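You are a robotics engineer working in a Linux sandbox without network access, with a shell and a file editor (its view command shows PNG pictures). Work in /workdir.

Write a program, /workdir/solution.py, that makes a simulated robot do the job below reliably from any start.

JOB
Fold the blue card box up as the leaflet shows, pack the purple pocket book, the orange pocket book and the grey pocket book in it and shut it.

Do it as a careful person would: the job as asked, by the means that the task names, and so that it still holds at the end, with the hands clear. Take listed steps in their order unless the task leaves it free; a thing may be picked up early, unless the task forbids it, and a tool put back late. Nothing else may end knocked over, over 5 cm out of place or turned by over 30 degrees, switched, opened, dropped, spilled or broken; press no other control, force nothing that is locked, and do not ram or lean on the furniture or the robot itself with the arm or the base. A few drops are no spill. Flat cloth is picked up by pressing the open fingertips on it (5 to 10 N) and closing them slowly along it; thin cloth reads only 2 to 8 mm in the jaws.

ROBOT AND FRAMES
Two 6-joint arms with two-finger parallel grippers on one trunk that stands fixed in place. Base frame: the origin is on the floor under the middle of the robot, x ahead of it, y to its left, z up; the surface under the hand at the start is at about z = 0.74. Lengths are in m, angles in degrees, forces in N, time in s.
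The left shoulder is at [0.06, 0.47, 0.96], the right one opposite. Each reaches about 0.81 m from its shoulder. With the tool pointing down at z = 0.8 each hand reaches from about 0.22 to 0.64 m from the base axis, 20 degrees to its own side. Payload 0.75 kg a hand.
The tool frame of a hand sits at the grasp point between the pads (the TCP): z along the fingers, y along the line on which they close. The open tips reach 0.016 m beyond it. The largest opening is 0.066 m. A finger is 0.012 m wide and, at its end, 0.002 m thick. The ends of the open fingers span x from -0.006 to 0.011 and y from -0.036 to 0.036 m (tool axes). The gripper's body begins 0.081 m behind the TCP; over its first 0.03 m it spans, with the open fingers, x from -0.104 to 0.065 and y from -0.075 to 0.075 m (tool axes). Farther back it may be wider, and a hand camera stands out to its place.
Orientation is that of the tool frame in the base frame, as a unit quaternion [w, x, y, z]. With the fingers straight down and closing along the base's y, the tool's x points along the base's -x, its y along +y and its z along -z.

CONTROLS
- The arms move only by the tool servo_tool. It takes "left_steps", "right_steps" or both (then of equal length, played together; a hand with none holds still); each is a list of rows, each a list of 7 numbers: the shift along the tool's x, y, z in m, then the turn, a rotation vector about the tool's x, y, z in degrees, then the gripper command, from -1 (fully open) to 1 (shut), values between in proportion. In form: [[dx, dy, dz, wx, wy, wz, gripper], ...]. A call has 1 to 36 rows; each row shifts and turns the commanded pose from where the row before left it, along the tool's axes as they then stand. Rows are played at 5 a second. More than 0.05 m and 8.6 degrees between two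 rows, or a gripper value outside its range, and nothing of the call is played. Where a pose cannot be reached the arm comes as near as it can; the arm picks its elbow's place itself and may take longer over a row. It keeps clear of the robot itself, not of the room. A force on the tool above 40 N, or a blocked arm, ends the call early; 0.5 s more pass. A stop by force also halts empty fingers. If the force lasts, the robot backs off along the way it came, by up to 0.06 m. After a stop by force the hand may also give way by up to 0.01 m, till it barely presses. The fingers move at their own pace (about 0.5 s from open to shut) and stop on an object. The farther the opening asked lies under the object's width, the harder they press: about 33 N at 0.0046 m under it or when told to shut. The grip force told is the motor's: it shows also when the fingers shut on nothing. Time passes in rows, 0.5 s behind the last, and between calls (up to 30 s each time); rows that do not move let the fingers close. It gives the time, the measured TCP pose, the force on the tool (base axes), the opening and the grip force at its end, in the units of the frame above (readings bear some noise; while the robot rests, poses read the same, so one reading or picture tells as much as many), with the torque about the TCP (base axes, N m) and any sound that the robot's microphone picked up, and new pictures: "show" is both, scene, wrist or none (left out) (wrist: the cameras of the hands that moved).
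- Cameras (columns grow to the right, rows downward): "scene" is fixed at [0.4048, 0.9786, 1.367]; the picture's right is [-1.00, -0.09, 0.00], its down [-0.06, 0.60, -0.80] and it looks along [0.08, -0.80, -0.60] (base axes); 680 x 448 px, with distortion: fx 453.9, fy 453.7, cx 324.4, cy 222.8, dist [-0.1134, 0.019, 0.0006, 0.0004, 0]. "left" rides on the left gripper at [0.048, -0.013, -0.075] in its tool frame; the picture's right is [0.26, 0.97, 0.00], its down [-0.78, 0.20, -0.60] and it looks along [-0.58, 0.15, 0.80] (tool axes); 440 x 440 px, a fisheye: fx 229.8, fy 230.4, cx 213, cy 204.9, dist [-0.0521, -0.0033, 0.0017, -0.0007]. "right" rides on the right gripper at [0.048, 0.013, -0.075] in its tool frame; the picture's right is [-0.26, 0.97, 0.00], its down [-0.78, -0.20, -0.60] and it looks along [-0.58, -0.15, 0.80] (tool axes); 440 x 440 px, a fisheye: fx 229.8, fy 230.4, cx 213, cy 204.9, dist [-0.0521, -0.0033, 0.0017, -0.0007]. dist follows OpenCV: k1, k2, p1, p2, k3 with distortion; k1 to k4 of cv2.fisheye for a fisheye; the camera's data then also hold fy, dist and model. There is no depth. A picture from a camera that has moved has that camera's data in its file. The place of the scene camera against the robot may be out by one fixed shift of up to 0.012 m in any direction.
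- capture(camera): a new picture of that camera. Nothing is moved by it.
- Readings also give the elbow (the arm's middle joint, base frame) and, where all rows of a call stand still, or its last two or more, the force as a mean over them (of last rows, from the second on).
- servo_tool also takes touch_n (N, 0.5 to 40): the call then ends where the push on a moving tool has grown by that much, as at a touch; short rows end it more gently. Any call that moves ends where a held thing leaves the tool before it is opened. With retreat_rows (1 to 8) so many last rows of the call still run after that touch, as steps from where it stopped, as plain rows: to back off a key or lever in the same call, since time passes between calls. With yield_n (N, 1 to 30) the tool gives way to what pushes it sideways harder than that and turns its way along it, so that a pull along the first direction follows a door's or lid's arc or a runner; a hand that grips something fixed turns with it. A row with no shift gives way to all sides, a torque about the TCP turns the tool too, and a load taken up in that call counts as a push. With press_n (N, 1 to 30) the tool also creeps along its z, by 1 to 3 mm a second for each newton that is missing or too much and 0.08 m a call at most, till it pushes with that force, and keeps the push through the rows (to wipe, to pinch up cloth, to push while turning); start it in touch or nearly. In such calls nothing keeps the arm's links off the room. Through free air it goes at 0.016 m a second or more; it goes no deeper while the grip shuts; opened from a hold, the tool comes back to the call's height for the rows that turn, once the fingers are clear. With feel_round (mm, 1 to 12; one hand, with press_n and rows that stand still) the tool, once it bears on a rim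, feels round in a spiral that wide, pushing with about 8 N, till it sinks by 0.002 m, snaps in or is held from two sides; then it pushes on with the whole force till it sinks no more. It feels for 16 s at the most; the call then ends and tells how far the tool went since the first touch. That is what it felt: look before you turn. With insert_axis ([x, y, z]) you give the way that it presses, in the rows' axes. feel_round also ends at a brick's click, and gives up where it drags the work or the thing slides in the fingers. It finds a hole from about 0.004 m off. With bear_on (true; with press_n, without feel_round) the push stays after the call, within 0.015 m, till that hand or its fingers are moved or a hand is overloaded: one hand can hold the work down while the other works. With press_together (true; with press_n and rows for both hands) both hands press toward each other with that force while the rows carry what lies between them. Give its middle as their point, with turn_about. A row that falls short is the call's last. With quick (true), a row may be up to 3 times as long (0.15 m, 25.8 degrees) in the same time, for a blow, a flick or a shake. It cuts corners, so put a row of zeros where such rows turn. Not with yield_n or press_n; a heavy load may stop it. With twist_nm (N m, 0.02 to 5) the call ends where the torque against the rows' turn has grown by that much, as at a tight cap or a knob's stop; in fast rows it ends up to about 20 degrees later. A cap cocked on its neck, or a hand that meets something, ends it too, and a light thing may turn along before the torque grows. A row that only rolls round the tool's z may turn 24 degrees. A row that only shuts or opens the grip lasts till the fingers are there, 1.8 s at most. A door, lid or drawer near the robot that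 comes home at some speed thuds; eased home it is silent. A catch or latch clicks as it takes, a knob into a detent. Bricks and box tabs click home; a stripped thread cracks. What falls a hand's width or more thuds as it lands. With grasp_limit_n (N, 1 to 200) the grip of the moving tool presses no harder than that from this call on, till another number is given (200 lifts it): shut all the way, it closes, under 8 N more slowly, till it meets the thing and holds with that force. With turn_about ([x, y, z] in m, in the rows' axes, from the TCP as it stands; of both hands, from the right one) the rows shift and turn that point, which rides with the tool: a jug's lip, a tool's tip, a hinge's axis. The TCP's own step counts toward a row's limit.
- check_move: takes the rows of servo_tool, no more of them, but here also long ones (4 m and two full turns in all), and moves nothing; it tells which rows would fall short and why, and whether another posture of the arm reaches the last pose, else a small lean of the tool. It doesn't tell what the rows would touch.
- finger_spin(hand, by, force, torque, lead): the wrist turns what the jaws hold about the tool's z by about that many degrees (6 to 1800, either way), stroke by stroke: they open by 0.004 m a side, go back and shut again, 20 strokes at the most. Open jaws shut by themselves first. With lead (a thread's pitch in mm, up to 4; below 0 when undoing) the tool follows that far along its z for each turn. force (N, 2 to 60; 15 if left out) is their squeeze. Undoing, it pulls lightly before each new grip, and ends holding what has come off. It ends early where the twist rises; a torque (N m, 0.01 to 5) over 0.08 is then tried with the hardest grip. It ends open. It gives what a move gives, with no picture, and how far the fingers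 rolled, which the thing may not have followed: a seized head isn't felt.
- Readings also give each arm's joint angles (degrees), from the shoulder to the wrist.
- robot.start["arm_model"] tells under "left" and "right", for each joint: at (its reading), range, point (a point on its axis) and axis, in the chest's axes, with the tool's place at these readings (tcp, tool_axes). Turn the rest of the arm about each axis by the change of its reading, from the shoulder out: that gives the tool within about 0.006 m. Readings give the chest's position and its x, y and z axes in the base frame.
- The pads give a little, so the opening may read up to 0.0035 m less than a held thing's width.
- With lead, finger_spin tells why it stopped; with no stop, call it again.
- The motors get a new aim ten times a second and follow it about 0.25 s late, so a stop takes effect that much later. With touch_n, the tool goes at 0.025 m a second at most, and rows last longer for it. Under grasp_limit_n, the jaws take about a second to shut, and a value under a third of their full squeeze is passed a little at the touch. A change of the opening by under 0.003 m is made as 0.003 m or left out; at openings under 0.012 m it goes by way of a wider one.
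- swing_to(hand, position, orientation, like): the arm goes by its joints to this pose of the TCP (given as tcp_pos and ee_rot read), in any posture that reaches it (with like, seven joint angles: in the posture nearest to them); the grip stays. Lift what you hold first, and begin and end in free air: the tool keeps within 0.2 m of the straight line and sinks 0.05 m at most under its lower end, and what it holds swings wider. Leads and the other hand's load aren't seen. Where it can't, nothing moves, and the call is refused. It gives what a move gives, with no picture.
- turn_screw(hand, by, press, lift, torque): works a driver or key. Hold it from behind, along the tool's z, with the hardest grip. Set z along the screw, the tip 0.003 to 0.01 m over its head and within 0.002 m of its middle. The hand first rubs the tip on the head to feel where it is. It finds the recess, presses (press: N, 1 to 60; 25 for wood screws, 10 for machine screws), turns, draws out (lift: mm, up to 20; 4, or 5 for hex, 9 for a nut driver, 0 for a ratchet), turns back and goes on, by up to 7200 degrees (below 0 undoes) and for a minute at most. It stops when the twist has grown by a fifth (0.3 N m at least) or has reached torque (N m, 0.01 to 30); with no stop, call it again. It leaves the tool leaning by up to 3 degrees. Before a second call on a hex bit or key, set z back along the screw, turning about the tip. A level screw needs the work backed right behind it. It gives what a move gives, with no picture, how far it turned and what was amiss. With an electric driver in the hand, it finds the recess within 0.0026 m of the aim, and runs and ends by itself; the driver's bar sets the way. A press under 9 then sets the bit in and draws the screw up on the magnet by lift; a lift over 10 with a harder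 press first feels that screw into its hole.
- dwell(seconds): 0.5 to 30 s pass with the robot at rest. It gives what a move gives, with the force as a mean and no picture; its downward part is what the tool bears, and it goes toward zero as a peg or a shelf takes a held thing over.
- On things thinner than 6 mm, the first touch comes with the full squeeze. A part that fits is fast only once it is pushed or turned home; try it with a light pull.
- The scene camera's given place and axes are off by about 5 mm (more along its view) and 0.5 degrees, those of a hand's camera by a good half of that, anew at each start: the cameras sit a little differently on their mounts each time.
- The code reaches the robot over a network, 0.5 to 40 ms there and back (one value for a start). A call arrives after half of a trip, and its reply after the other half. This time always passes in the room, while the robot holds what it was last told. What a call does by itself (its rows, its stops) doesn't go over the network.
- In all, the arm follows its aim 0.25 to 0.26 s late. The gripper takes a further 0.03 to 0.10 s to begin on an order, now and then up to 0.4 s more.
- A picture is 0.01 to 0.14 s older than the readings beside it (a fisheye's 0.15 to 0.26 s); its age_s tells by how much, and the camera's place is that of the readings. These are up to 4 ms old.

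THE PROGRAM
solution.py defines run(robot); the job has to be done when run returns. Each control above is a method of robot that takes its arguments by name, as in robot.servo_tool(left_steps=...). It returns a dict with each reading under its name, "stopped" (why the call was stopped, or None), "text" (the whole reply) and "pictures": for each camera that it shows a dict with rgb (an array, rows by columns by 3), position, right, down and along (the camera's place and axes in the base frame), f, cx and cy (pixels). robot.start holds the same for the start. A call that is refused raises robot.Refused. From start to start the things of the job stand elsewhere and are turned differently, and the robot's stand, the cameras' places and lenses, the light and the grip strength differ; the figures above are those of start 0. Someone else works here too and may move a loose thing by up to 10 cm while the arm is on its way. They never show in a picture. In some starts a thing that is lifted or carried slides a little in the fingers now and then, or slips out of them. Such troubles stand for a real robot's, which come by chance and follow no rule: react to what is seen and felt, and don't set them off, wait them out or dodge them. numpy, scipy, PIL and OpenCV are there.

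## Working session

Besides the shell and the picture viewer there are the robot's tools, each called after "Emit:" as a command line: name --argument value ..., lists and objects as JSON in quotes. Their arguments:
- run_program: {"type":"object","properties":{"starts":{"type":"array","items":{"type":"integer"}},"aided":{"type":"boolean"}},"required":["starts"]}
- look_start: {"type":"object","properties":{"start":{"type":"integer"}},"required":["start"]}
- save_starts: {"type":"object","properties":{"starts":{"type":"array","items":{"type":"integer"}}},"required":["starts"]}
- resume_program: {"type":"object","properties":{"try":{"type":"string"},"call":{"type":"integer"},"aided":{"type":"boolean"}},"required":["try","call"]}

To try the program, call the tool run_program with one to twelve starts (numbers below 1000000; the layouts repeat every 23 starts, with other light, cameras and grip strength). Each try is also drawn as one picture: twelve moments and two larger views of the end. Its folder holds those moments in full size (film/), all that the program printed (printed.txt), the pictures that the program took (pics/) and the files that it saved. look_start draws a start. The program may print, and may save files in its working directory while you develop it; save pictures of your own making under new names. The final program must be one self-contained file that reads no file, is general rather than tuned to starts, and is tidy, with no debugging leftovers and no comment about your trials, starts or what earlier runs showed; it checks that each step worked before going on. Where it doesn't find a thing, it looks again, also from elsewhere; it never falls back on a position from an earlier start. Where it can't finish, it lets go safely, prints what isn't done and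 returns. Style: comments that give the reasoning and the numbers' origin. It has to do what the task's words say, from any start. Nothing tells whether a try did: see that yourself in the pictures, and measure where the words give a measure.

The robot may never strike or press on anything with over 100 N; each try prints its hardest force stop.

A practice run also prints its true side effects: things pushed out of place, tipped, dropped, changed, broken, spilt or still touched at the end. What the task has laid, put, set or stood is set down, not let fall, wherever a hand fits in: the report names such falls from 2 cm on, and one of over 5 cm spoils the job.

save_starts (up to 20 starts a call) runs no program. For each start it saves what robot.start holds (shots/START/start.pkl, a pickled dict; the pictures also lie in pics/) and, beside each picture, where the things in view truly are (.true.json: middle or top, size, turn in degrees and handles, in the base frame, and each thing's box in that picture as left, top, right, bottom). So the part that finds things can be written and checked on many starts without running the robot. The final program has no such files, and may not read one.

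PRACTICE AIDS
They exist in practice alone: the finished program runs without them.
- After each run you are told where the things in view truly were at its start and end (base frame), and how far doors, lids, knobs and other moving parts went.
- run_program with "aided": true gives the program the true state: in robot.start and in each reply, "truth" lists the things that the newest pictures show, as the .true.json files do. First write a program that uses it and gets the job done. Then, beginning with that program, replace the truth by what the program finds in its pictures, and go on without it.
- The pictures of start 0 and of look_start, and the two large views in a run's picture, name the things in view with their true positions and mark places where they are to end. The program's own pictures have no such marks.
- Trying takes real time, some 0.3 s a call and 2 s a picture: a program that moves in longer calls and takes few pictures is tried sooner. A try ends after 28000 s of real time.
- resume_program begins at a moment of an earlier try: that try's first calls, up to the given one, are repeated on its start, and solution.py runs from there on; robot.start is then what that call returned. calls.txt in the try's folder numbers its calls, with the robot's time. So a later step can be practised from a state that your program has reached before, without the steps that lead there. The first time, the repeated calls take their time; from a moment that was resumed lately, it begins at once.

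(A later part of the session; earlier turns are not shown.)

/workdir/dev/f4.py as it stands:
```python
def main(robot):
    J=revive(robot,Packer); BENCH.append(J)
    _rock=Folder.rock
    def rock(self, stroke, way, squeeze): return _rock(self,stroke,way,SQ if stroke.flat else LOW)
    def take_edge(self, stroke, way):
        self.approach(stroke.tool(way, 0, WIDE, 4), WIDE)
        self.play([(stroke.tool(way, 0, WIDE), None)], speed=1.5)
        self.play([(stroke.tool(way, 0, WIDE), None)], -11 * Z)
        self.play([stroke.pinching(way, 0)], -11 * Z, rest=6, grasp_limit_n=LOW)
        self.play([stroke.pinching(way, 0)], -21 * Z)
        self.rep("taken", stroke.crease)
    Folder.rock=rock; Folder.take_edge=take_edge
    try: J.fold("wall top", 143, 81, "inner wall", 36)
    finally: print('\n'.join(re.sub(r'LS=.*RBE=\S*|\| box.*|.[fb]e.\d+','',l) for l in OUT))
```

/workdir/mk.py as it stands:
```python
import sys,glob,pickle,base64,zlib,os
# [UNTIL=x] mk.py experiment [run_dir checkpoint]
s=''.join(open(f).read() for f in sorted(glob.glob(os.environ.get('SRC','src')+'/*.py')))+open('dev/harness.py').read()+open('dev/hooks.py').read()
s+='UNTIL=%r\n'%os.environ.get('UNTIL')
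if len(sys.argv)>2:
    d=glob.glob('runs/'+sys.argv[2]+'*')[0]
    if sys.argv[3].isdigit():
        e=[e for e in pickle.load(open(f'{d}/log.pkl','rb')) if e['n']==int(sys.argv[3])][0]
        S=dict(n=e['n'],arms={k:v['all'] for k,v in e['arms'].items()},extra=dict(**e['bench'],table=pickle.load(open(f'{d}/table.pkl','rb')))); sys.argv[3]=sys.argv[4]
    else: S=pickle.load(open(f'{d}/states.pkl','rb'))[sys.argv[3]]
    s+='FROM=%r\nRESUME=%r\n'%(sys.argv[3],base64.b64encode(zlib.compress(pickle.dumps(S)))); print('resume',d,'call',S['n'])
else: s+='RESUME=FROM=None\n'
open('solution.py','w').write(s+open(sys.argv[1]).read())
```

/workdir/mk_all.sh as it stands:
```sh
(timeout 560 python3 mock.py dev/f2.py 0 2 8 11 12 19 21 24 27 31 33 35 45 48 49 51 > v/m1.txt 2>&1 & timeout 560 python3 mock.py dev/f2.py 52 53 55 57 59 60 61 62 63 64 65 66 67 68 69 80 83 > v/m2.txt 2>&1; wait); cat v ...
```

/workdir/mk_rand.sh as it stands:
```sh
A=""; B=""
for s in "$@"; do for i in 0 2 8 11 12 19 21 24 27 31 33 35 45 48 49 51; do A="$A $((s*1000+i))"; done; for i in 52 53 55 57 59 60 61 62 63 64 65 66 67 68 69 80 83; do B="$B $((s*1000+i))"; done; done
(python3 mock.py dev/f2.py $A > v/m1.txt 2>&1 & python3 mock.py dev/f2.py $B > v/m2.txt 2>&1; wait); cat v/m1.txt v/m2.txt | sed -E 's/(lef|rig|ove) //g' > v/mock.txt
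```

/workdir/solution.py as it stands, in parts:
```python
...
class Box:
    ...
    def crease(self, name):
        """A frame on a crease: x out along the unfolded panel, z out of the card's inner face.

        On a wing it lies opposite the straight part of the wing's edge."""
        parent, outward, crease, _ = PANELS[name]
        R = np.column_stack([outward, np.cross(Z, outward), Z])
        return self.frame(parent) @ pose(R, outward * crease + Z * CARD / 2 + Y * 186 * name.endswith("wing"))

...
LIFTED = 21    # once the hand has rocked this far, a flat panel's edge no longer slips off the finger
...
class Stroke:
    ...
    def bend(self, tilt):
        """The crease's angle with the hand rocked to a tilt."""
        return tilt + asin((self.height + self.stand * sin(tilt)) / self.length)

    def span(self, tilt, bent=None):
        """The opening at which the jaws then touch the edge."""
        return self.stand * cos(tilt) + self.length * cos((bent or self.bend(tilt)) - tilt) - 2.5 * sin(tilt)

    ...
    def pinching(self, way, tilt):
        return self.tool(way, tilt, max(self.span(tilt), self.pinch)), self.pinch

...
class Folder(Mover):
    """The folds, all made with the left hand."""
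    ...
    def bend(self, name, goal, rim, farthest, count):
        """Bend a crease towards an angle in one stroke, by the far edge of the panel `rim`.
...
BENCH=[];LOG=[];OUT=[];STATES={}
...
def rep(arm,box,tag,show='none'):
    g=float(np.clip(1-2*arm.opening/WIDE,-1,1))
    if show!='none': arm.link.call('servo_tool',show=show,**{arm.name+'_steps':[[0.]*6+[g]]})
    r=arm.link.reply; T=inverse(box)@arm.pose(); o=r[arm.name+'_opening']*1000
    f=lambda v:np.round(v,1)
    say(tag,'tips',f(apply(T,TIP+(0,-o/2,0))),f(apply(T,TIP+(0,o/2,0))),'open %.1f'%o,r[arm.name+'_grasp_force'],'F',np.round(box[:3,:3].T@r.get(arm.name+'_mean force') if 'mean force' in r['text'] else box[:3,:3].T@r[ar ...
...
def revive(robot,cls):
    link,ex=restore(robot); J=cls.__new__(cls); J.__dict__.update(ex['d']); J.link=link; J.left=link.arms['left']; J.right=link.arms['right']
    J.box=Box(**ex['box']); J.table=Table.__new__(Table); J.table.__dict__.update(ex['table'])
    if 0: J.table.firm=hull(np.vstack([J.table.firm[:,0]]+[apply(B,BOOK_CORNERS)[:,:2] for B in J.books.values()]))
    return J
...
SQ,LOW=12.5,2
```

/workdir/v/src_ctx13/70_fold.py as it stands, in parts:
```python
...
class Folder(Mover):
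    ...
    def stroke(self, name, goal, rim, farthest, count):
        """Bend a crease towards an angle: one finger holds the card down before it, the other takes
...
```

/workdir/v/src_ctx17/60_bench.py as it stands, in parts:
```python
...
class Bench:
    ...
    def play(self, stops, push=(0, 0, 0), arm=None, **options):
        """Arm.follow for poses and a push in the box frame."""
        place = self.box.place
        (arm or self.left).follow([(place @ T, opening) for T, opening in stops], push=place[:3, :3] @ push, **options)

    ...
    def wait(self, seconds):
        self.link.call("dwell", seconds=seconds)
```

```bash
cd /workdir && grep -h "wall top top 45" runs/*/out.txt 2>/dev/null | sed -E 's/LS=.*RBE=\S*//; s/\| box.*//; s/tips \[[^]]*\] \[[^]]*\]//' | cut -c1-150 | tail -120
```

```text
#456 wall top top 45 d=11 O=58.6  open 56.1 6.8 F [10.  5. 20.]  WT=42.7 IW=13.8 
#500 wall top top 45 d=11 O=58.6  open 48.4 4.9 F [ 9.  5. 16.]  WT=73.1 IW=11.9 
#513 wall top top 45 d=15 O=46.1  open 31.9 0.1 F [ 9.  4. 15.]  WT=89.2 IW=9.7 
#316 wall top top 45 d=10 O=58.2  open 54.5 5.1 F [ 6.  0. 20.]  WT=40.7 IW=14.3 
#336 wall top top 45 d=12 O=59.1  open 50.6 6.4 F [ 1. -2. 26.]  WT=69.1 IW=12 
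#353 wall top top 45 d=15 O=44.6  open 32.0 0.1 F [ 7.  4. 17.]  WT=100.2 IW=9.5 
#379 wall top top 45 d=11 O=58.5  open 56.1 7.2 F [11. -4. 20.]  WT=42.1 IW=14.6 
#394 wall top top 45 d=10 O=52.8  open 47.4 7.5 F [11. -3. 18.]  WT=54.6 IW=11.7 
#409 wall top top 45 d=13 O=48.4  open 35.4 0.0 F [10. -3. 14.]  WT=88.7 IW=9.6 
#451 wall top top 45 d=10 O=58.2  open 48.9 0.1 F [ 7.  0. 16.]  WT=3.7 IW=-1.3 
#471 wall top top 45 d=10 O=57.8  open 57.0 3.9 F [13.  0. 22.]  WT=45 IW=14.1 
#503 wall top top 45 d=10 O=52.5  open 49.1 3.5 F [13. -1. 21.]  WT=60.7 IW=12.2 
#517 wall top top 45 d=15 O=45.6  open 31.6 0.1 F [11. -1. 14.]  WT=94 IW=10.5 
#349 wall top top 45 d=11 O=58.5  open 57.5 5.4 F [ 8. -7. 24.]  WT=43.7 IW=14.7 
#361 wall top top 45 d=10 O=53.5  open 50.2 4.6 F [10. -9. 22.]  WT=62.2 IW=12.2 
#377 wall top top 45 d=15 O=46.1  open 34.7 2.3 F [ 7. -5. 12.]  WT=78.9 IW=10 
#407 wall top top 45 d=10 O=57.8  open 57.1 5.0 F [ 9. -2. 22.]  WT=42.3 IW=14.3 
#419 wall top top 45 d=10 O=53.6  open 50.6 6.6 F [14. -2. 21.]  WT=60 IW=12.7 
#434 wall top top 45 d=14 O=46.8  open 33.7 0.4 F [ 8. -2. 12.]  WT=92.3 IW=11.3 
#304 wall top top 45 d=8 O=56.5  open 55.2 8.1 F [11. -7. 26.]  WT=42.4 IW=14.7 
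#320 wall top top 45 d=10 O=53.5  open 49.8 6.1 F [11. -8. 20.]  WT=58.7 IW=12.4 
#333 wall top top 45 d=13 O=48.3  open 36.4 1.2 F [ 8. -3. 14.]  WT=84.3 IW=11.8 
#442 wall top top 45 d=11 O=58.9  open 45.3 0.0 F [ 7.  3. 12.]  
#501 wall top top 45 d=7 O=56.3  open 55.4 6.2 F [ 8.  6. 24.]  WT=41.1 IW=14.4 
#513 wall top top 45 d=10 O=52.7  open 51.6 3.8 F [ 9.  6. 23.]  WT=60.1 IW=12.4 
#526 wall top top 45 d=15 O=45.8  open 32.6 0.1 F [ 7.  2. 15.]  WT=92.8 IW=11.4 
#441 wall top top 45 d=12 O=59.1  open 47.7 0.0 F [ 7. -6. 12.]  WT=3.3 IW=-1.3 
#465 wall top top 45 d=11 O=58.9  open 56.6 5.9 F [ 8. -9. 22.]  WT=44.2 IW=14.5 
#479 wall top top 45 d=10 O=53.6  open 46.4 8.2 F [11. -7. 19.]  WT=56.6 IW=11.7 
#492 wall top top 45 d=13 O=49.4  open 36.1 0.1 F [ 8. -5. 14.]  WT=87.4 IW=11 
#362 wall top top 45 d=11 O=58.8  open 57.4 6.5 F [ 8. -6. 23.]  WT=43.9 IW=14.6 
#376 wall top top 45 d=10 O=53.4  open 49.5 5.0 F [ 8. -7. 20.]  WT=61 IW=12 
#391 wall top top 45 d=14 O=46.8  open 33.7 0.0 F [ 7. -5. 13.]  WT=84.3 IW=9.9 
#375 wall top top 45 d=12 O=59.2  open 47.2 0.0 F [ 7. -6. 15.]  WT=7.4 IW=-1.4 
#394 wall top top 45 d=6 O=55.8  open 54.2 4.6 F [ 9. -7. 23.]  WT=48.7 IW=13.8 
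#408 wall top top 45 d=11 O=51.3  open 47.8 4.4 F [ 8. -7. 21.]  WT=65.9 IW=12.1 
#424 wall top top 45 d=16 O=42.8  open 29.8 0.1 F [ 7. -6. 13.]  WT=99.5 IW=9.8 
#452 wall top top 45 d=11 O=58.8  open 57.6 5.7 F [11. -1. 24.]  WT=41.6 IW=17.6 
#468 wall top top 45 d=11 O=51.8  open 44.1 6.6 F [11. -1. 18.]  WT=53.2 IW=17.4 
#498 wall top top 45 d=15 O=46.0  open 33.9 0.2 F [10. -3. 15.]  WT=87.9 IW=17.4 
#329 wall top top 45 d=9 O=57.3  open 56.2 8.1 F [10. -8. 24.]  WT=44.2 IW=14.9 
#342 wall top top 45 d=10 O=53.3  open 49.1 6.3 F [10. -8. 24.]  WT=60.2 IW=12.2 
#354 wall top top 45 d=15 O=46.1  open 33.9 0.0 F [ 8. -5. 17.]  WT=89.7 IW=11.8 
#298 wall top top 45 d=9 O=57.4  open 55.8 5.2 F [10. -4. 23.]  WT=41.4 IW=14.5 
#310 wall top top 45 d=10 O=53.3  open 50.5 4.1 F [13. -4. 25.]  WT=59.3 IW=12.6 
#322 wall top top 45 d=14 O=46.9  open 33.6 0.1 F [11. -3. 15.]  WT=93.9 IW=7.2 
#314 wall top top 45 d=10 O=58.0  open 57.2 7.0 F [ 9. -5. 22.]  WT=44.5 IW=14.7 
#327 wall top top 45 d=10 O=52.8  open 50.4 3.5 F [10. -8. 26.]  WT=63.9 IW=12.4 
#341 wall top top 45 d=16 O=44.2  open 32.4 0.1 F [ 9. -5. 15.]  WT=97.1 IW=10.1 
#472 wall top top 45 d=12 O=59.2  open 58.1 6.3 F [10.  6. 25.]  WT=44.8 IW=14.8 
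#486 wall top top 45 d=10 O=52.4  open 49.6 3.9 F [10.  6. 17.]  WT=62.9 IW=12 
#499 wall top top 45 d=16 O=44.4  open 31.4 0.1 F [ 8.  5. 14.]  WT=95.6 IW=10.8 
#412 wall top top 45 d=9 O=57.5  open 56.4 7.1 F [ 9. -6. 26.]  WT=43.1 IW=14.7 
#425 wall top top 45 d=10 O=53.5  open 47.9 5.6 F [10. -6. 18.]  WT=56.4 IW=12.2 
#438 wall top top 45 d=13 O=49.1  open 41.6 6.5 F [10. -7. 19.]  WT=65.4 IW=11.3 
#455 wall top top 45 d=15 O=45.1  open 31.7 0.1 F [ 8. -5. 19.]  WT=96.8 IW=9.6 
#479 wall top top 45 d=12 O=59.3  open 58.0 4.4 F [ 2. -1. 24.]  WT=43.7 IW=14.6 
#492 wall top top 45 d=10 O=53.5  open 48.4 4.4 F [ 7.  2. 18.]  WT=56 IW=12 
#507 wall top top 45 d=13 O=49.1  open 41.9 6.4 F [ 7.  3. 20.]  WT=68.1 IW=10.4 
#524 wall top top 45 d=15 O=44.5  open 32.0 0.1 F [ 7.  4. 16.]  WT=99.4 IW=9.1 
#424 wall top top 45 d=11 O=58.6  open 57.4 4.3 F [12. -2. 25.]  WT=42.7 IW=14.8 
#438 wall top top 45 d=10 O=52.8  open 50.5 5.1 F [15. -3. 24.]  WT=60.3 IW=12.6 
#450 wall top top 45 d=14 O=46.5  open 33.1 0.1 F [13. -4. 18.]  WT=93.6 IW=10.4 
#296 wall top top 45 d=11 O=58.6  open 57.5 4.3 F [ 9. -4. 25.]  WT=42.8 IW=14.8 
#308 wall top top 45 d=10 O=53.0  open 51.1 6.4 F [13. -6. 27.]  WT=61.2 IW=12.6 
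#320 wall top top 45 d=15 O=45.8  open 32.7 0.1 F [10. -4. 17.]  WT=94.7 IW=10.3 
#467 wall top top 45 d=11 O=58.5  open 57.4 5.2 F [ 9.  6. 25.]  WT=43.1 IW=14.9 
#479 wall top top 45 d=10 O=52.7  open 50.8 4.6 F [10.  7. 27.]  WT=62 IW=12.5 
#491 wall top top 45 d=15 O=44.6  open 31.8 0.2 F [ 8.  4. 16.]  WT=94.6 IW=10.6 
#435 wall top top 45 d=12 O=59.4  open 48.8 0.1 F [-1. -2. 23.]  WT=7.6 IW=-1.3 
#451 wall top top 45 d=9 O=57.4  open 52.8 4.8 F [ 6.  1. 19.]  WT=46.7 IW=13.5 
#467 wall top top 45 d=10 O=53.4  open 46.2 5.7 F [ 9.  1. 17.]  WT=57.9 IW=11.7 
#481 wall top top 45 d=13 O=48.9  open 35.0 0.0 F [ 8.  4. 15.]  WT=93.2 IW=10.9 
#382 wall top top 45 d=11 O=58.6  open 46.2 0.0 F [-4. -4. 24.]  WT=6.1 IW=-1.3 
#405 wall top top 45 d=9 O=57.5  open 48.9 12.8 F [ 4. -1. 19.]  WT=40.4 IW=12.3 
#428 wall top top 45 d=10 O=58.3  open 50.4 6.9 F [ 6.  2. 19.]  WT=59.7 IW=12.3 
#447 wall top top 45 d=13 O=49.0  open 36.0 0.1 F [ 7.  3. 15.]  WT=90.4 IW=11.1 
#351 wall top top 45 d=10 O=57.8  open 45.8 0.1 F [ 7. -3. 16.]  
#371 wall top top 45 d=9 O=57.2  open 56.0 5.5 F [10. -5. 23.]  WT=41.7 IW=14.5 
#386 wall top top 45 d=10 O=53.2  open 50.2 3.7 F [13. -8. 26.]  WT=60.5 IW=12.6 
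#401 wall top top 45 d=14 O=46.5  open 33.3 0.1 F [ 8. -4. 19.]  WT=93.9 IW=10.7 
#356 wall top top 45 d=12 O=59.3  open 56.3 4.7 F [ 5. -2. 20.]  WT=42.2 IW=14.5 
#373 wall top top 45 d=10 O=52.8  open 51.0 4.4 F [ 5. -1. 22.]  WT=61.7 IW=12.2 
#392 wall top top 45 d=16 O=44.5  open 31.6 0.0 F [ 5. -2. 17.]  WT=95.1 IW=11.4 
#392 wall top top 45 d=9 O=57.5  open 48.8 0.1 F [ 8. -7. 14.]  
#415 wall top top 45 d=11 O=58.8  open 45.9 0.0 F [ 7. -6. 11.]  
#439 wall top top 45 d=11 O=58.9  open 46.2 0.1 F [ 8. -5. 14.]  
#460 wall top top 45 d=11 O=58.9  open 46.5 0.1 F [ 7. -6. 13.]  
#485 wall top top 45 d=10 O=58.2  open 57.1 5.6 F [ 9. -8. 20.]  WT=43.4 IW=14.6 
#503 wall top top 45 d=11 O=52.1  open 48.8 5.7 F [ 9. -7. 21.]  WT=58.9 IW=12.5 
#522 wall top top 45 d=15 O=45.7  open 33.7 1.0 F [ 7. -3. 13.]  WT=91.9 IW=11.4 
#387 wall top top 45 d=11 O=58.6  open 57.8 5.1 F [ 9. -9. 22.]  WT=44.1 IW=14.5 
#402 wall top top 45 d=10 O=52.3  open 48.6 4.6 F [ 9. -7. 22.]  WT=59.7 IW=12.4 
#417 wall top top 45 d=15 O=46.2  open 33.4 1.0 F [ 4. -3. 11.]  WT=92 IW=11.4 
#343 wall top top 45 d=12 O=59.4  open 47.2 0.1 F [ 5. -5. 14.]  WT=11.4 IW=-1.4 
#363 wall top top 45 d=11 O=58.5  open 53.4 6.6 F [ 8. -6. 19.]  WT=57.2 IW=13.3 
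#378 wall top top 45 d=13 O=48.6  open 38.2 0.5 F [ 5. -4. 14.]  WT=86 IW=11.3 
#436 wall top top 45 d=12 O=59.1  open 57.3 7.0 F [11. -1. 25.]  WT=43.3 IW=14.5 
#451 wall top top 45 d=10 O=52.8  open 49.6 3.3 F [16. -3. 27.]  WT=61.2 IW=12.6 
#466 wall top top 45 d=16 O=44.2  open 31.9 0.1 F [12. -2. 18.]  WT=97 IW=10.4 
#405 wall top top 45 d=10 O=57.9  open 45.9 0.1 F [ 8. -3. 12.]  
#424 wall top top 45 d=8 O=57.0  open 56.3 5.0 F [11. -3. 24.]  WT=42.6 IW=14.8 
#442 wall top top 45 d=10 O=53.1  open 47.0 3.9 F [10. -4. 20.]  WT=53.6 IW=12.1 
#469 wall top top 45 d=14 O=47.8  open 44.8 4.6 F [13. -5. 23.]  WT=71.2 IW=12.1 
#484 wall top top 45 d=19 O=35.9  open 28.6 0.0 F [12. -4. 19.]  WT=95.1 IW=9.1 
#381 wall top top 45 d=10 O=58.2  open 57.0 6.3 F [  9. -11.  22.]  WT=45.5 IW=14.6 
#398 wall top top 45 d=11 O=51.8  open 45.6 9.8 F [ 8. -5. 19.]  WT=56.9 IW=10.2 
#413 wall top top 45 d=14 O=47.6  open 39.9 1.7 F [ 6. -4. 17.]  WT=82.4 IW=11.7 
#452 wall top top 45 d=6 O=55.6  open 52.6 6.3 F [11. -6. 24.]  WT=37.5 IW=14.4 
#472 wall top top 45 d=5 O=54.7  open 49.7 8.0 F [10. -6. 23.]  WT=58.6 IW=12.7 
#488 wall top top 45 d=13 O=49.0  open 34.6 0.0 F [ 8. -4. 14.]  WT=85 IW=12.2 
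#378 wall top top 45 d=12 O=59.2  open 58.4 6.3 F [ 9. -7. 27.]  WT=44.5 IW=14.7 
#394 wall top top 45 d=11 O=51.9  open 50.5 3.8 F [ 9. -9. 27.]  WT=63.9 IW=12.4 
#413 wall top top 45 d=17 O=42.3  open 30.2 0.0 F [ 8. -5. 15.]  WT=98 IW=10.8 
#378 wall top top 45 d=12 O=59.4  open 58.2 8.4 F [ 8. -8. 27.]  WT=44.1 IW=15 
#393 wall top top 45 d=10 O=52.3  open 49.0 3.1 F [10. -9. 25.]  WT=60.2 IW=12.6 
#410 wall top top 45 d=15 O=44.6  open 31.0 0.0 F [ 7. -3. 14.]  WT=96.3 IW=11.3 
#379 wall top top 45 d=12 O=59.3  open 47.4 0.1 F [ 7. -5. 18.]  IW=2.2 
#399 wall top top 45 d=4 O=54.5  open 49.8 8.3 F [ 8. -2. 20.]  WT=8.6 IW=50.6 
#414 wall top top 45 d=12 O=50.8  open 41.0 2.1 F [ 8. -7. 19.]  WT=3.2 IW=88 
```

```bash
cd /workdir && grep -n "grasp_limit_n=7\|\"grasp_limit_n\": 7\|'grasp_limit_n': 7" runs/108_start154/calls.txt | cut -c1-250 | head; sed -n 375,380p runs/108_start154/calls.txt | cut -c1-300
```

```text
375 668.3 s servo_tool
376 669.5 s servo_tool
377 670.6 s servo_tool
378 671.3 s servo_tool
379 672.4 s servo_tool
380 674.0 s servo_tool
```

```bash
cd /workdir && cat > dev/f5.py <<'EOF'


def main(robot):
    J=revive(robot,Packer); BENCH.append(J)
    def rock(self, stroke, way, squeeze):
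        press, reached = -21 * Z - 3 * stroke.crease[:3, 0], stroke.bend(stroke.top)
        for tilts in np.linspace(LIFTED, stroke.top, ROWS).reshape(PARTS,-1):
            self.play([stroke.pinching(way, tilt) for tilt in tilts], press, grasp_limit_n=SQ)
            self.rep("%s top %d d=%.0f O=%.1f" % (stroke.name, tilts[-1], stroke.stand, stroke.span(tilts[-1])), stroke.crease)
        self.wait(3)
        return reached
    Folder.rock=rock
    try:
        J.bend("wall top", 143, "inner wall", 36, 0)
        J.rep("end")
    finally: print('\n'.join(re.sub(r'LS=.*RBE=\S*|\| box.*|.[fb]e.\d+','',l) for l in OUT))
EOF
python3 mk.py dev/f5.py 113 ears; echo "SQ,ROWS,PARTS=12,16,1" >> solution.py; sed -n '/def play/,/^    def [a-z_]*(/p' src/60_bench.py
```

```text
resume runs/113_start154 call 360
    def play(self, stops, push=(0, 0, 0), arm=None, **options):
        """Arm.follow for poses and a push in the box frame."""
        place = self.box.place
        (arm or self.left).follow([(place @ T, opening) for T, opening in stops], push=place[:3, :3] @ push, **options)

    def fingertips(self, side=0):
```

Emit:
resume_program --try "113_start154" --call 360 --aided true

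```text
start 154: the program ran to its end; ended at 678 s after 23 calls; force stops 0; side effects: none; picture: runs/124_start154/film.png
truly, at the start (base frame, m): blue card box middle [0.428, 0.298, 0.741], turned -71.0 degrees; purple pocket book middle [0.341, 0.031, 0.748], turned 13.0 degrees; blue card box inside top [0.43, 0.299, 0.743], turned -71.0 degrees; orange pocket book middle [0.505, 0.063, 0.748], turned -110.0 degrees; grey pocket book middle [0.333, -0.239, 0.748], turned -87.0 degrees; letter i block middle [0.279, -0.06, 0.752], turned -82.0 degrees; blue card box right front ear middle [0.384, 0.146, 0.741], turned to -0.0 degrees (shut 90.0, open 0.0); blue card box right side middle [0.47, 0.174, 0.741], turned to 0.0 degrees (shut 90.0, open 0.0); blue card box left side middle [0.386, 0.422, 0.741], turned to 0.0 degrees (shut 90.0, open 0.0); blue card box left back ear middle [0.47, 0.45, 0.741], turned to 0.0 degrees (shut 90.0, open 0.0); letter r block middle [0.517, -0.214, 0.752], turned -90.0 degrees; blue card box back wall middle [0.512, 0.326, 0.741], turned to -0.0 degrees (shut 90.0, open 0.0); blue card box left front ear middle [0.301, 0.393, 0.741], turned to -0.0 degrees (shut 90.0, open 0.0); blue card box left lid wing middle [0.555, 0.467, 0.741], turned to 0.0 degrees (shut 90.0, open 0.0); blue card box inner wall middle [0.293, 0.253, 0.741], turned to -0.0 degrees (shut 90.0, open 0.0); blue card box wall top middle [0.318, 0.262, 0.741], turned to -0.0 degrees (shut 90.0, open 0.0)
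truly, at the end (base frame, m): blue card box middle [0.426, 0.304, 0.742], turned -59.0 degrees; purple pocket book middle [0.341, 0.031, 0.748], turned 13.0 degrees; blue card box inside top [0.427, 0.305, 0.743], turned -59.0 degrees; orange pocket book middle [0.348, -0.097, 0.748], turned 151.0 degrees; grey pocket book middle [0.333, -0.239, 0.748], turned -87.0 degrees; blue card box inner wall middle [0.303, 0.231, 0.742], turned to -0.8 degrees (shut 90.0, open 0.0); blue card box wall top middle [0.326, 0.245, 0.742], turned to 1.1 degrees (shut 90.0, open 0.0); blue card box front wall middle [0.35, 0.259, 0.742], turned to 0.0 degrees (shut 90.0, open 0.0); blue card box right front ear middle [0.411, 0.207, 0.765], turned to 88.2 degrees (shut 90.0, open 0.0); blue card box left front ear middle [0.333, 0.338, 0.765], turned to 87.9 degrees (shut 90.0, open 0.0); blue card box right side middle [0.479, 0.213, 0.766], turned to 91.9 degrees (shut 90.0, open 0.0); blue card box left side middle [0.372, 0.395, 0.766], turned to 91.9 degrees (shut 90.0, open 0.0); blue card box right back ear middle [0.518, 0.268, 0.765], turned to 88.7 degrees (shut 90.0, open 0.0); blue card box left back ear middle [0.439, 0.403, 0.765], turned to 87.2 degrees (shut 90.0, open 0.0); blue card box back wall middle [0.502, 0.349, 0.742], turned to -0.0 degrees (shut 90.0, open 0.0); letter i block middle [0.279, -0.06, 0.752], turned -82.0 degrees
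truly, parts that move: blue card box right front ear turns from 90 (shut) to 0 (open) degrees: -0 at the start, -0 to 88.2 on the way, 88.2 at the end; blue card box right side turns from 90 (shut) to 0 (open) degrees: 0 at the start, 0 to 91.9 on the way, 91.9 at the end; blue card box left side turns from 90 (shut) to 0 (open) degrees: 0 at the start, 0 to 91.9 on the way, 91.9 at the end; blue card box left back ear turns from 90 (shut) to 0 (open) degrees: 0 at the start, 0 to 87.2 on the way, 87.2 at the end; blue card box back wall turns from 90 (shut) to 0 (open) degrees: -0 at the start, -0.1 to -0 on the way, -0 at the end; blue card box left front ear turns from 90 (shut) to 0 (open) degrees: -0 at the start, -0 to 88.1 on the way, 87.9 at the end; blue card box left lid wing turns from 90 (shut) to 0 (open) degrees: 0 at the start, 0 to 0 on the way, 0 at the end; blue card box inner wall turns from 90 (shut) to 0 (open) degrees: -0 at the start, -0.8 to 14.6 on the way, -0.8 at the end
#369 over 0.1
#369 met 1.4 tips [53.2  1.3 -0. ] [-12.3   0.7   5.8] open 65.8 0.2 F [ 2. -4.  2.]  
#378 wall top -1.4 o=65.4 O=63.5 tips [46.3  1.2 24.3] [-12.8   1.5   2.3] open 63.1 7.0 F [10. -8. 29.]  WT=15 IW=14.6 
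#379 wall top top 45 d=12 O=59.4 tips [22.8  1.4 36.7] [-11.9   1.3   3.2] open 48.2 0.1 F [ 7. -5. 18.]  WT=0.9 IW=-0.8 
#383 end tips [   1.1 -157.6   72.5] [  0.6 -91.6  72.8] open 66.0 0.1 F [ 0.  1. -4.]  WT=1.1 IW=-0.8
```

```bash
cd /workdir && python3 fin.py && cp solution.py v/final_f.py && diff v/final_e.py v/final_f.py; sh mk_all.sh; grep -cE "." v/mock.txt; grep -E "FAILED|Traceback|@" v/mock.txt | head; sh mk_rand.sh 1 2; grep -cE "." v/mock.txt; grep -E "FAILED|Traceback|@" v/mock.txt | head; python3 fin.py; cmp solution.py v/final_f.py
```

```text
2337 lines; (120, 0) (130, 0) (140, 0) (150, 0)
282a283,284
>             # By check_move, the hand meets its own arm's foot only this near it and with the elbow folded this far.
>             foot = max(np.hypot(*(hand - self.shoulder).T[:2]).min() - 113, 148 - q[2])
286c288
<             room = min(room, stand, *(read - JOINT_MIN), *(JOINT_MAX - read), q[2] - 20, q[4] - 12)
---
>             room = min(room, stand, foot, *(read - JOINT_MIN), *(JOINT_MAX - read), q[2] - 20, q[4] - 12)
33
66
2337 lines; (120, 0) (130, 0) (140, 0) (150, 0)
```

Emit:
run_program --starts '[176,177,163,164,165,166,167,168,169,170,171,172]'

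```text
start 176: the program ran to its end; ended at 2301 s after 1367 calls; force stops 0; side effects: none; picture: runs/125_start176/film.png
truly, at the start (base frame, m): blue card box middle [0.377, 0.317, 0.741], turned -68.0 degrees; purple pocket book middle [0.536, -0.058, 0.748], turned -52.0 degrees; blue card box inside top [0.378, 0.318, 0.743], turned -68.0 degrees; orange pocket book middle [0.344, -0.131, 0.748], turned -32.0 degrees; grey pocket book middle [0.377, 0.072, 0.748], turned -61.0 degrees; letter i block middle [0.295, -0.025, 0.752], turned -82.0 degrees; blue card box front wall middle [0.295, 0.284, 0.741], turned to -0.0 degrees (shut 90.0, open 0.0); blue card box right front ear middle [0.342, 0.163, 0.741], turned to -0.0 degrees (shut 90.0, open 0.0); blue card box wall top middle [0.269, 0.274, 0.741], turned to -0.0 degrees (shut 90.0, open 0.0); blue card box right side middle [0.425, 0.196, 0.741], turned to 0.0 degrees (shut 90.0, open 0.0); blue card box inner wall middle [0.244, 0.264, 0.741], turned to -0.0 degrees (shut 90.0, open 0.0); blue card box back wall middle [0.459, 0.35, 0.741], turned to -0.0 degrees (shut 90.0, open 0.0); blue card box right back ear middle [0.507, 0.228, 0.741], turned to 0.0 degrees (shut 90.0, open 0.0); blue card box left front ear middle [0.245, 0.405, 0.741], turned to -0.0 degrees (shut 90.0, open 0.0); blue card box left side middle [0.328, 0.439, 0.741], turned to 0.0 degrees (shut 90.0, open 0.0); letter r block middle [0.534, -0.177, 0.752], turned -89.0 degrees
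truly, at the end (base frame, m): blue card box inside top [0.332, 0.249, 0.743], turned -77.0 degrees; blue card box left lid wing middle [0.311, 0.349, 0.771], turned to 90.7 degrees (shut 90.0, open 0.0); blue card box left side middle [0.305, 0.352, 0.766], turned to 90.4 degrees (shut 90.0, open 0.0); blue card box lid middle [0.337, 0.251, 0.789], turned to 93.4 degrees (shut 90.0, open 0.0); blue card box wall top middle [0.271, 0.235, 0.789], turned to 92.6 degrees (shut 90.0, open 0.0); blue card box lid flap middle [0.279, 0.237, 0.768], turned to 86.2 degrees (shut 90.0, open 0.0); blue card box back wall middle [0.393, 0.264, 0.766], turned to 87.4 degrees (shut 90.0, open 0.0); blue card box inner wall middle [0.274, 0.236, 0.766], turned to 86.5 degrees (shut 90.0, open 0.0); blue card box front wall middle [0.267, 0.234, 0.766], turned to 89.4 degrees (shut 90.0, open 0.0); blue card box right side middle [0.355, 0.145, 0.766], turned to 89.6 degrees (shut 90.0, open 0.0); iron type frame middle [0.592, -0.328, 0.75], turned -91.0 degrees
truly, parts that move: blue card box front wall turns from 90 (shut) to 0 (open) degrees: -0 at the start, -0.1 to 90.5 on the way, 89.4 at the end; blue card box right front ear turns from 90 (shut) to 0 (open) degrees: -0 at the start, -72.3 to 150.7 on the way, 89.6 at the end; blue card box wall top turns from 90 (shut) to 0 (open) degrees: -0 at the start, -0 to 137.8 on the way, 92.6 at the end; blue card box right side turns from 90 (shut) to 0 (open) degrees: 0 at the start, 0 to 159 on the way, 89.6 at the end; blue card box inner wall turns from 90 (shut) to 0 (open) degrees: -0 at the start, -1.1 to 110.2 on the way, 86.5 at the end; blue card box back wall turns from 90 (shut) to 0 (open) degrees: -0 at the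 start, -0.7 to 90.5 on the way, 87.4 at the end; blue card box right back ear turns from 90 (shut) to 0 (open) degrees: 0 at the start, -72.3 to 151.8 on the way, 89.4 at the end; blue card box left front ear turns from 90 (shut) to 0 (open) degrees: -0 at the start, -73.4 to 151.2 on the way, 89.6 at the end

start 177: the program ran to its end; ended at 1651 s after 947 calls; force stops 0; side effects: none; picture: runs/125_start177/film.png
truly, at the start (base frame, m): blue card box middle [0.428, 0.298, 0.741], turned -71.0 degrees; purple pocket book middle [0.341, 0.031, 0.748], turned 13.0 degrees; blue card box inside top [0.43, 0.299, 0.743], turned -71.0 degrees; orange pocket book middle [0.505, 0.063, 0.748], turned -110.0 degrees; grey pocket book middle [0.333, -0.239, 0.748], turned -87.0 degrees; letter i block middle [0.279, -0.06, 0.752], turned -82.0 degrees; blue card box left front ear middle [0.301, 0.393, 0.741], turned to -0.0 degrees (shut 90.0, open 0.0); blue card box front wall middle [0.344, 0.27, 0.741], turned to -0.0 degrees (shut 90.0, open 0.0); blue card box left side middle [0.386, 0.422, 0.741], turned to 0.0 degrees (shut 90.0, open 0.0); blue card box wall top middle [0.318, 0.262, 0.741], turned to -0.0 degrees (shut 90.0, open 0.0); blue card box inner wall middle [0.293, 0.253, 0.741], turned to -0.0 degrees (shut 90.0, open 0.0); blue card box left back ear middle [0.47, 0.45, 0.741], turned to 0.0 degrees (shut 90.0, open 0.0); blue card box back wall middle [0.512, 0.326, 0.741], turned to -0.0 degrees (shut 90.0, open 0.0); blue card box right front ear middle [0.384, 0.146, 0.741], turned to -0.0 degrees (shut 90.0, open 0.0); blue card box right side middle [0.47, 0.174, 0.741], turned to 0.0 degrees (shut 90.0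, open 0.0); letter r block middle [0.517, -0.214, 0.752], turned -90.0 degrees
truly, at the end (base frame, m): blue card box inside top [0.342, 0.213, 0.743], turned -72.0 degrees; blue card box left side middle [0.307, 0.313, 0.766], turned to 91.2 degrees (shut 90.0, open 0.0); blue card box lid middle [0.347, 0.215, 0.786], turned to 95.6 degrees (shut 90.0, open 0.0); blue card box wall top middle [0.283, 0.193, 0.789], turned to 94.8 degrees (shut 90.0, open 0.0); blue card box back wall middle [0.402, 0.233, 0.766], turned to 87.6 degrees (shut 90.0, open 0.0); blue card box inner wall middle [0.286, 0.195, 0.765], turned to 84.4 degrees (shut 90.0, open 0.0); blue card box lid flap middle [0.291, 0.196, 0.763], turned to 83.8 degrees (shut 90.0, open 0.0); blue card box front wall middle [0.28, 0.192, 0.766], turned to 89.4 degrees (shut 90.0, open 0.0); iron type frame middle [0.574, -0.365, 0.75], turned -91.0 degrees
truly, parts that move: blue card box left front ear turns from 90 (shut) to 0 (open) degrees: -0 at the start, -65 to 149.6 on the way, 89.6 at the end; blue card box front wall turns from 90 (shut) to 0 (open) degrees: -0 at the start, -0.1 to 90.6 on the way, 89.4 at the end; blue card box left side turns from 90 (shut) to 0 (open) degrees: 0 at the start, 0 to 156.6 on the way, 91.2 at the end; blue card box wall top turns from 90 (shut) to 0 (open) degrees: -0 at the start, -0 to 139.3 on the way, 94.8 at the end; blue card box inner wall turns from 90 (shut) to 0 (open) degrees: -0 at the start, -1.1 to 110.1 on the way, 84.4 at the end; blue card box left back ear turns from 90 (shut) to 0 (open) degrees: 0 at the start, -65 to 150.3 on the way, 89.5 at the end; blue card box back wall turns from 90 (shut) to 0 (open) degrees: -0 at the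 start, -0.6 to 90.5 on the way, 87.6 at the end; blue card box right front ear turns from 90 (shut) to 0 (open) degrees: -0 at the start, -47.6 to 151.3 on the way, 89.6 at the end

start 163: the program ran to its end; ended at 1971 s after 1168 calls; force stops 0; side effects: none; picture: runs/125_start163/film.png
truly, at the start (base frame, m): blue card box middle [0.442, 0.254, 0.741], turned -82.0 degrees; purple pocket book middle [0.52, 0.003, 0.748], turned 72.0 degrees; blue card box inside top [0.443, 0.254, 0.743], turned -82.0 degrees; orange pocket book middle [0.408, -0.166, 0.748], turned 148.0 degrees; grey pocket book middle [0.356, 0.0, 0.748], turned -76.0 degrees; blue card box left side middle [0.424, 0.384, 0.741], turned to 0.0 degrees (shut 90.0, open 0.0); blue card box left front ear middle [0.335, 0.371, 0.741], turned to -0.0 degrees (shut 90.0, open 0.0); blue card box left back ear middle [0.511, 0.396, 0.741], turned to 0.0 degrees (shut 90.0, open 0.0); blue card box front wall middle [0.354, 0.242, 0.741], turned to -0.0 degrees (shut 90.0, open 0.0); blue card box back wall middle [0.529, 0.266, 0.741], turned to -0.0 degrees (shut 90.0, open 0.0); blue card box wall top middle [0.327, 0.238, 0.741], turned to -0.0 degrees (shut 90.0, open 0.0); blue card box left lid wing middle [0.598, 0.397, 0.741], turned to 0.0 degrees (shut 90.0, open 0.0); letter i block middle [0.285, -0.087, 0.752], turned -82.0 degrees; blue card box inner wall middle [0.301, 0.234, 0.741], turned to -0.0 degrees (shut 90.0, open 0.0); blue card box lid middle [0.611, 0.278, 0.741], turned to -0.0 degrees (shut 90.0, open 0.0); blue card box right side middle [0.46, 0.125, 0.741], turned to 0.0 degrees (shut 90.0, open 0.0)
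truly, at the end (base frame, m): blue card box inside top [0.348, 0.204, 0.743], turned -75.0 degrees; blue card box left lid wing middle [0.325, 0.304, 0.771], turned to 88.7 degrees (shut 90.0, open 0.0); blue card box left side middle [0.32, 0.306, 0.766], turned to 91.0 degrees (shut 90.0, open 0.0); blue card box lid middle [0.354, 0.205, 0.788], turned to 93.6 degrees (shut 90.0, open 0.0); blue card box wall top middle [0.288, 0.188, 0.789], turned to 94.8 degrees (shut 90.0, open 0.0); blue card box lid flap middle [0.296, 0.19, 0.768], turned to 86.0 degrees (shut 90.0, open 0.0); blue card box back wall middle [0.41, 0.22, 0.766], turned to 87.4 degrees (shut 90.0, open 0.0); blue card box inner wall middle [0.291, 0.189, 0.765], turned to 84.3 degrees (shut 90.0, open 0.0); blue card box front wall middle [0.284, 0.187, 0.766], turned to 89.4 degrees (shut 90.0, open 0.0); iron type frame middle [0.582, -0.39, 0.75], turned -91.0 degrees; letter r block middle [0.523, -0.24, 0.752], turned -90.0 degrees
truly, parts that move: blue card box left side turns from 90 (shut) to 0 (open) degrees: 0 at the start, 0 to 158.5 on the way, 91 at the end; blue card box left front ear turns from 90 (shut) to 0 (open) degrees: -0 at the start, -71.1 to 149.7 on the way, 89.6 at the end; blue card box left back ear turns from 90 (shut) to 0 (open) degrees: 0 at the start, -71.1 to 150 on the way, 89.5 at the end; blue card box front wall turns from 90 (shut) to 0 (open) degrees: -0 at the start, -0.1 to 90.5 on the way, 89.4 at the end; blue card box back wall turns from 90 (shut) to 0 (open) degrees: -0 at the start, -0.6 to 90.5 on the way, 87.4 at the end; blue card box wall top turns from 90 (shut) to 0 (open) degrees: -0 at the start, -0 to 136.7 on the way, 94.8 at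 the end; blue card box left lid wing turns from 90 (shut) to 0 (open) degrees: 0 at the start, 0 to 155.5 on the way, 88.7 at the end; blue card box inner wall turns from 90 (shut) to 0 (open) degrees: -0 at the start, -1.1 to 108.8 on the way, 84.3 at the end

start 164: the program ran to its end; ended at 1800 s after 1053 calls; force stops 0; side effects: none; picture: runs/125_start164/film.png
truly, at the start (base frame, m): blue card box middle [0.443, 0.251, 0.741], turned -75.0 degrees; purple pocket book middle [0.375, 0.045, 0.748], turned 65.0 degrees; blue card box inside top [0.445, 0.251, 0.743], turned -75.0 degrees; orange pocket book middle [0.491, 0.015, 0.748], turned 159.0 degrees; grey pocket book middle [0.587, -0.202, 0.748], turned 128.0 degrees; letter i block middle [0.343, -0.133, 0.752], turned -86.0 degrees; blue card box left side middle [0.409, 0.377, 0.741], turned to 0.0 degrees (shut 90.0, open 0.0); blue card box left back ear middle [0.493, 0.4, 0.741], turned to 0.0 degrees (shut 90.0, open 0.0); blue card box left front ear middle [0.322, 0.353, 0.741], turned to -0.0 degrees (shut 90.0, open 0.0); blue card box back wall middle [0.528, 0.274, 0.741], turned to -0.0 degrees (shut 90.0, open 0.0); blue card box front wall middle [0.358, 0.227, 0.741], turned to -0.0 degrees (shut 90.0, open 0.0); blue card box wall top middle [0.332, 0.22, 0.741], turned to -0.0 degrees (shut 90.0, open 0.0); blue card box inner wall middle [0.306, 0.213, 0.741], turned to -0.0 degrees (shut 90.0, open 0.0); blue card box left lid wing middle [0.579, 0.412, 0.741], turned to 0.0 degrees (shut 90.0, open 0.0); blue card box lid middle [0.608, 0.296, 0.741], turned to -0.0 degrees (shut 90.0, open 0.0); blue card box right front ear middle [0.391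, 0.101, 0.741], turned to -0.0 degrees (shut 90.0, open 0.0)
truly, at the end (base frame, m): blue card box inside top [0.415, 0.213, 0.743], turned -70.0 degrees; blue card box left lid wing middle [0.384, 0.311, 0.769], turned to 88.9 degrees (shut 90.0, open 0.0); blue card box left side middle [0.378, 0.313, 0.766], turned to 91.2 degrees (shut 90.0, open 0.0); blue card box wall top middle [0.356, 0.192, 0.789], turned to 94.4 degrees (shut 90.0, open 0.0); blue card box lid middle [0.42, 0.215, 0.787], turned to 95.2 degrees (shut 90.0, open 0.0); blue card box inner wall middle [0.36, 0.194, 0.765], turned to 84.7 degrees (shut 90.0, open 0.0); blue card box front wall middle [0.353, 0.191, 0.766], turned to 89.4 degrees (shut 90.0, open 0.0); blue card box lid flap middle [0.364, 0.195, 0.764], turned to 84.4 degrees (shut 90.0, open 0.0); blue card box back wall middle [0.475, 0.235, 0.766], turned to 87.5 degrees (shut 90.0, open 0.0); letter r block middle [0.568, -0.304, 0.752], turned -94.0 degrees; iron type frame middle [0.614, -0.459, 0.75], turned -95.0 degrees; letter i block middle [0.343, -0.133, 0.752], turned -86.0 degrees
truly, parts that move: blue card box left side turns from 90 (shut) to 0 (open) degrees: 0 at the start, 0 to 155.2 on the way, 91.2 at the end; blue card box left back ear turns from 90 (shut) to 0 (open) degrees: 0 at the start, -60.1 to 151.2 on the way, 89.5 at the end; blue card box left front ear turns from 90 (shut) to 0 (open) degrees: -0 at the start, -60.1 to 149.4 on the way, 89.6 at the end; blue card box back wall turns from 90 (shut) to 0 (open) degrees: -0 at the start, -0.7 to 90.5 on the way, 87.5 at the end; blue card box front wall turns from 90 (shut) to 0 (open) degrees: -0 at the start, -0.1 to 90.5 on the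 way, 89.4 at the end; blue card box wall top turns from 90 (shut) to 0 (open) degrees: -0 at the start, -0 to 136.4 on the way, 94.4 at the end; blue card box inner wall turns from 90 (shut) to 0 (open) degrees: -0 at the start, -1.2 to 109.8 on the way, 84.7 at the end; blue card box left lid wing turns from 90 (shut) to 0 (open) degrees: 0 at the start, 0 to 155.4 on the way, 88.9 at the end

start 165: the program ran to its end; ended at 2190 s after 1304 calls; force stops 0; side effects: none; picture: runs/125_start165/film.png
truly, at the start (base frame, m): blue card box middle [0.367, 0.157, 0.741], turned -74.0 degrees; purple pocket book middle [0.413, -0.101, 0.748], turned 72.0 degrees; blue card box inside top [0.369, 0.157, 0.743], turned -74.0 degrees; orange pocket book middle [0.335, -0.221, 0.748], turned 152.0 degrees; grey pocket book middle [0.337, -0.456, 0.748], turned 105.0 degrees; letter i block middle [0.245, -0.217, 0.752], turned -88.0 degrees; blue card box right front ear middle [0.318, 0.006, 0.741], turned to -0.0 degrees (shut 90.0, open 0.0); blue card box right side middle [0.404, 0.031, 0.741], turned to 0.0 degrees (shut 90.0, open 0.0); blue card box front wall middle [0.283, 0.132, 0.741], turned to -0.0 degrees (shut 90.0, open 0.0); blue card box wall top middle [0.256, 0.124, 0.741], turned to -0.0 degrees (shut 90.0, open 0.0); blue card box inner wall middle [0.231, 0.117, 0.741], turned to -0.0 degrees (shut 90.0, open 0.0); blue card box right back ear middle [0.488, 0.056, 0.741], turned to 0.0 degrees (shut 90.0, open 0.0); blue card box back wall middle [0.452, 0.182, 0.741], turned to -0.0 degrees (shut 90.0, open 0.0); letter r block middle [0.466, -0.393, 0.752], turned -95.0 degrees; blue card box left front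 ear middle [0.244, 0.257, 0.741], turned to -0.0 degrees (shut 90.0, open 0.0); blue card box left side middle [0.33, 0.282, 0.741], turned to 0.0 degrees (shut 90.0, open 0.0)
truly, at the end (base frame, m): blue card box inside top [0.34, 0.201, 0.743], turned -66.0 degrees; blue card box left lid wing middle [0.302, 0.296, 0.768], turned to 87.9 degrees (shut 90.0, open 0.0); blue card box left side middle [0.296, 0.298, 0.766], turned to 90.1 degrees (shut 90.0, open 0.0); letter r block middle [0.466, -0.393, 0.752], turned -95.0 degrees; blue card box lid middle [0.345, 0.203, 0.786], turned to 95.6 degrees (shut 90.0, open 0.0); iron type frame middle [0.509, -0.549, 0.75], turned -97.0 degrees; blue card box back wall middle [0.398, 0.226, 0.766], turned to 87.6 degrees (shut 90.0, open 0.0); blue card box wall top middle [0.283, 0.176, 0.789], turned to 94.8 degrees (shut 90.0, open 0.0); letter i block middle [0.245, -0.217, 0.752], turned -88.0 degrees; star block middle [0.536, -0.401, 0.752], turned -94.0 degrees; blue card box inner wall middle [0.286, 0.177, 0.765], turned to 84.3 degrees (shut 90.0, open 0.0); blue card box front wall middle [0.28, 0.174, 0.766], turned to 89.4 degrees (shut 90.0, open 0.0); letter i block middle [0.605, -0.409, 0.752], turned -95.0 degrees
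truly, parts that move: blue card box right front ear turns from 90 (shut) to 0 (open) degrees: -0 at the start, -70.5 to 147.9 on the way, 89.6 at the end; blue card box right side turns from 90 (shut) to 0 (open) degrees: 0 at the start, 0 to 158.4 on the way, 90.7 at the end; blue card box front wall turns from 90 (shut) to 0 (open) degrees: -0 at the start, -0.1 to 90.5 on the way, 89.4 at the end; blue card box wall top turns from 90 (shut) to 0 (open) degrees: -0 at the start, -0 to 142.6 on the way, 94.8 at the end; blue card box inner wall turns from 90 (shut) to 0 (open) degrees: -0 at the start, -1.2 to 109 on the way, 84.3 at the end; blue card box right back ear turns from 90 (shut) to 0 (open) degrees: 0 at the start, -70.5 to 150.8 on the way, 89.5 at the end; blue card box back wall turns from 90 (shut) to 0 (open) degrees: -0 at the start, -0.6 to 90.5 on the way, 87.6 at the end; blue card box left front ear turns from 90 (shut) to 0 (open) degrees: -0 at the start, -68.3 to 152.1 on the way, 89.6 at the end

start 166: the program ran to its end; ended at 2057 s after 1234 calls; force stops 0; side effects: none; picture: runs/125_start166/film.png
truly, at the start (base frame, m): blue card box middle [0.381, 0.413, 0.741], turned -109.0 degrees; purple pocket book middle [0.481, 0.163, 0.748], turned -104.0 degrees; blue card box inside top [0.383, 0.413, 0.743], turned -109.0 degrees; orange pocket book middle [0.403, 0.042, 0.748], turned 153.0 degrees; grey pocket book middle [0.42, -0.129, 0.748], turned 119.0 degrees; letter i block middle [0.304, -0.028, 0.752], turned -76.0 degrees; blue card box right front ear middle [0.253, 0.319, 0.741], turned to -0.0 degrees (shut 90.0, open 0.0); blue card box right side middle [0.338, 0.29, 0.741],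 turned to 0.0 degrees (shut 90.0, open 0.0); blue card box front wall middle [0.298, 0.442, 0.741], turned to -0.0 degrees (shut 90.0, open 0.0); blue card box wall top middle [0.272, 0.451, 0.741], turned to -0.0 degrees (shut 90.0, open 0.0); blue card box inner wall middle [0.246, 0.46, 0.741], turned to -0.0 degrees (shut 90.0, open 0.0); blue card box right back ear middle [0.421, 0.262, 0.741], turned to 0.0 degrees (shut 90.0, open 0.0); blue card box back wall middle [0.464, 0.385, 0.741], turned to -0.0 degrees (shut 90.0, open 0.0); blue card box right lid wing middle [0.507, 0.244, 0.741], turned to 0.0 degrees (shut 90.0, open 0.0); blue card box left front ear middle [0.339, 0.566, 0.741], turned to -0.0 degrees (shut 90.0, open 0.0); blue card box left side middle [0.424, 0.537, 0.741], turned to 0.0 degrees (shut 90.0, open 0.0)
truly, at the end (base frame, m): blue card box inside top [0.341, 0.217, 0.743], turned -77.0 degrees; blue card box left lid wing middle [0.321, 0.317, 0.771], turned to 91.7 degrees (shut 90.0, open 0.0); blue card box left side middle [0.315, 0.321, 0.766], turned to 89.8 degrees (shut 90.0, open 0.0); blue card box lid middle [0.346, 0.218, 0.788], turned to 93.7 degrees (shut 90.0, open 0.0); blue card box wall top middle [0.279, 0.203, 0.789], turned to 94.8 degrees (shut 90.0, open 0.0); blue card box lid flap middle [0.287, 0.205, 0.767], turned to 85.9 degrees (shut 90.0, open 0.0); blue card box inner wall middle [0.283, 0.204, 0.765], turned to 84.3 degrees (shut 90.0, open 0.0); blue card box back wall middle [0.402, 0.231, 0.766], turned to 87.4 degrees (shut 90.0, open 0.0); blue card box front wall middle [0.276, 0.202, 0.766], turned to 89.4 degrees (shut 90.0, open 0.0)
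truly, parts that move: blue card box right front ear turns from 90 (shut) to 0 (open) degrees: -0 at the start, -58.8 to 151.6 on the way, 89.6 at the end; blue card box right side turns from 90 (shut) to 0 (open) degrees: 0 at the start, 0 to 154.8 on the way, 91.4 at the end; blue card box front wall turns from 90 (shut) to 0 (open) degrees: -0 at the start, -0.1 to 90.5 on the way, 89.4 at the end; blue card box wall top turns from 90 (shut) to 0 (open) degrees: -0 at the start, -0 to 143.5 on the way, 94.8 at the end; blue card box inner wall turns from 90 (shut) to 0 (open) degrees: -0 at the start, -1 to 108.7 on the way, 84.3 at the end; blue card box right back ear turns from 90 (shut) to 0 (open) degrees: 0 at the start, -58.8 to 151 on the way, 89.5 at the end; blue card box back wall turns from 90 (shut) to 0 (open) degrees: -0 at the start, -0.6 to 90.5 on the way, 87.4 at the end; blue card box right lid wing turns from 90 (shut) to 0 (open) degrees: 0 at the start, 0 to 153.7 on the way, 90.2 at the end

start 167: the program ran to its end; ended at 1893 s after 1102 calls; force stops 0; side effects: none; picture: runs/125_start167/film.png
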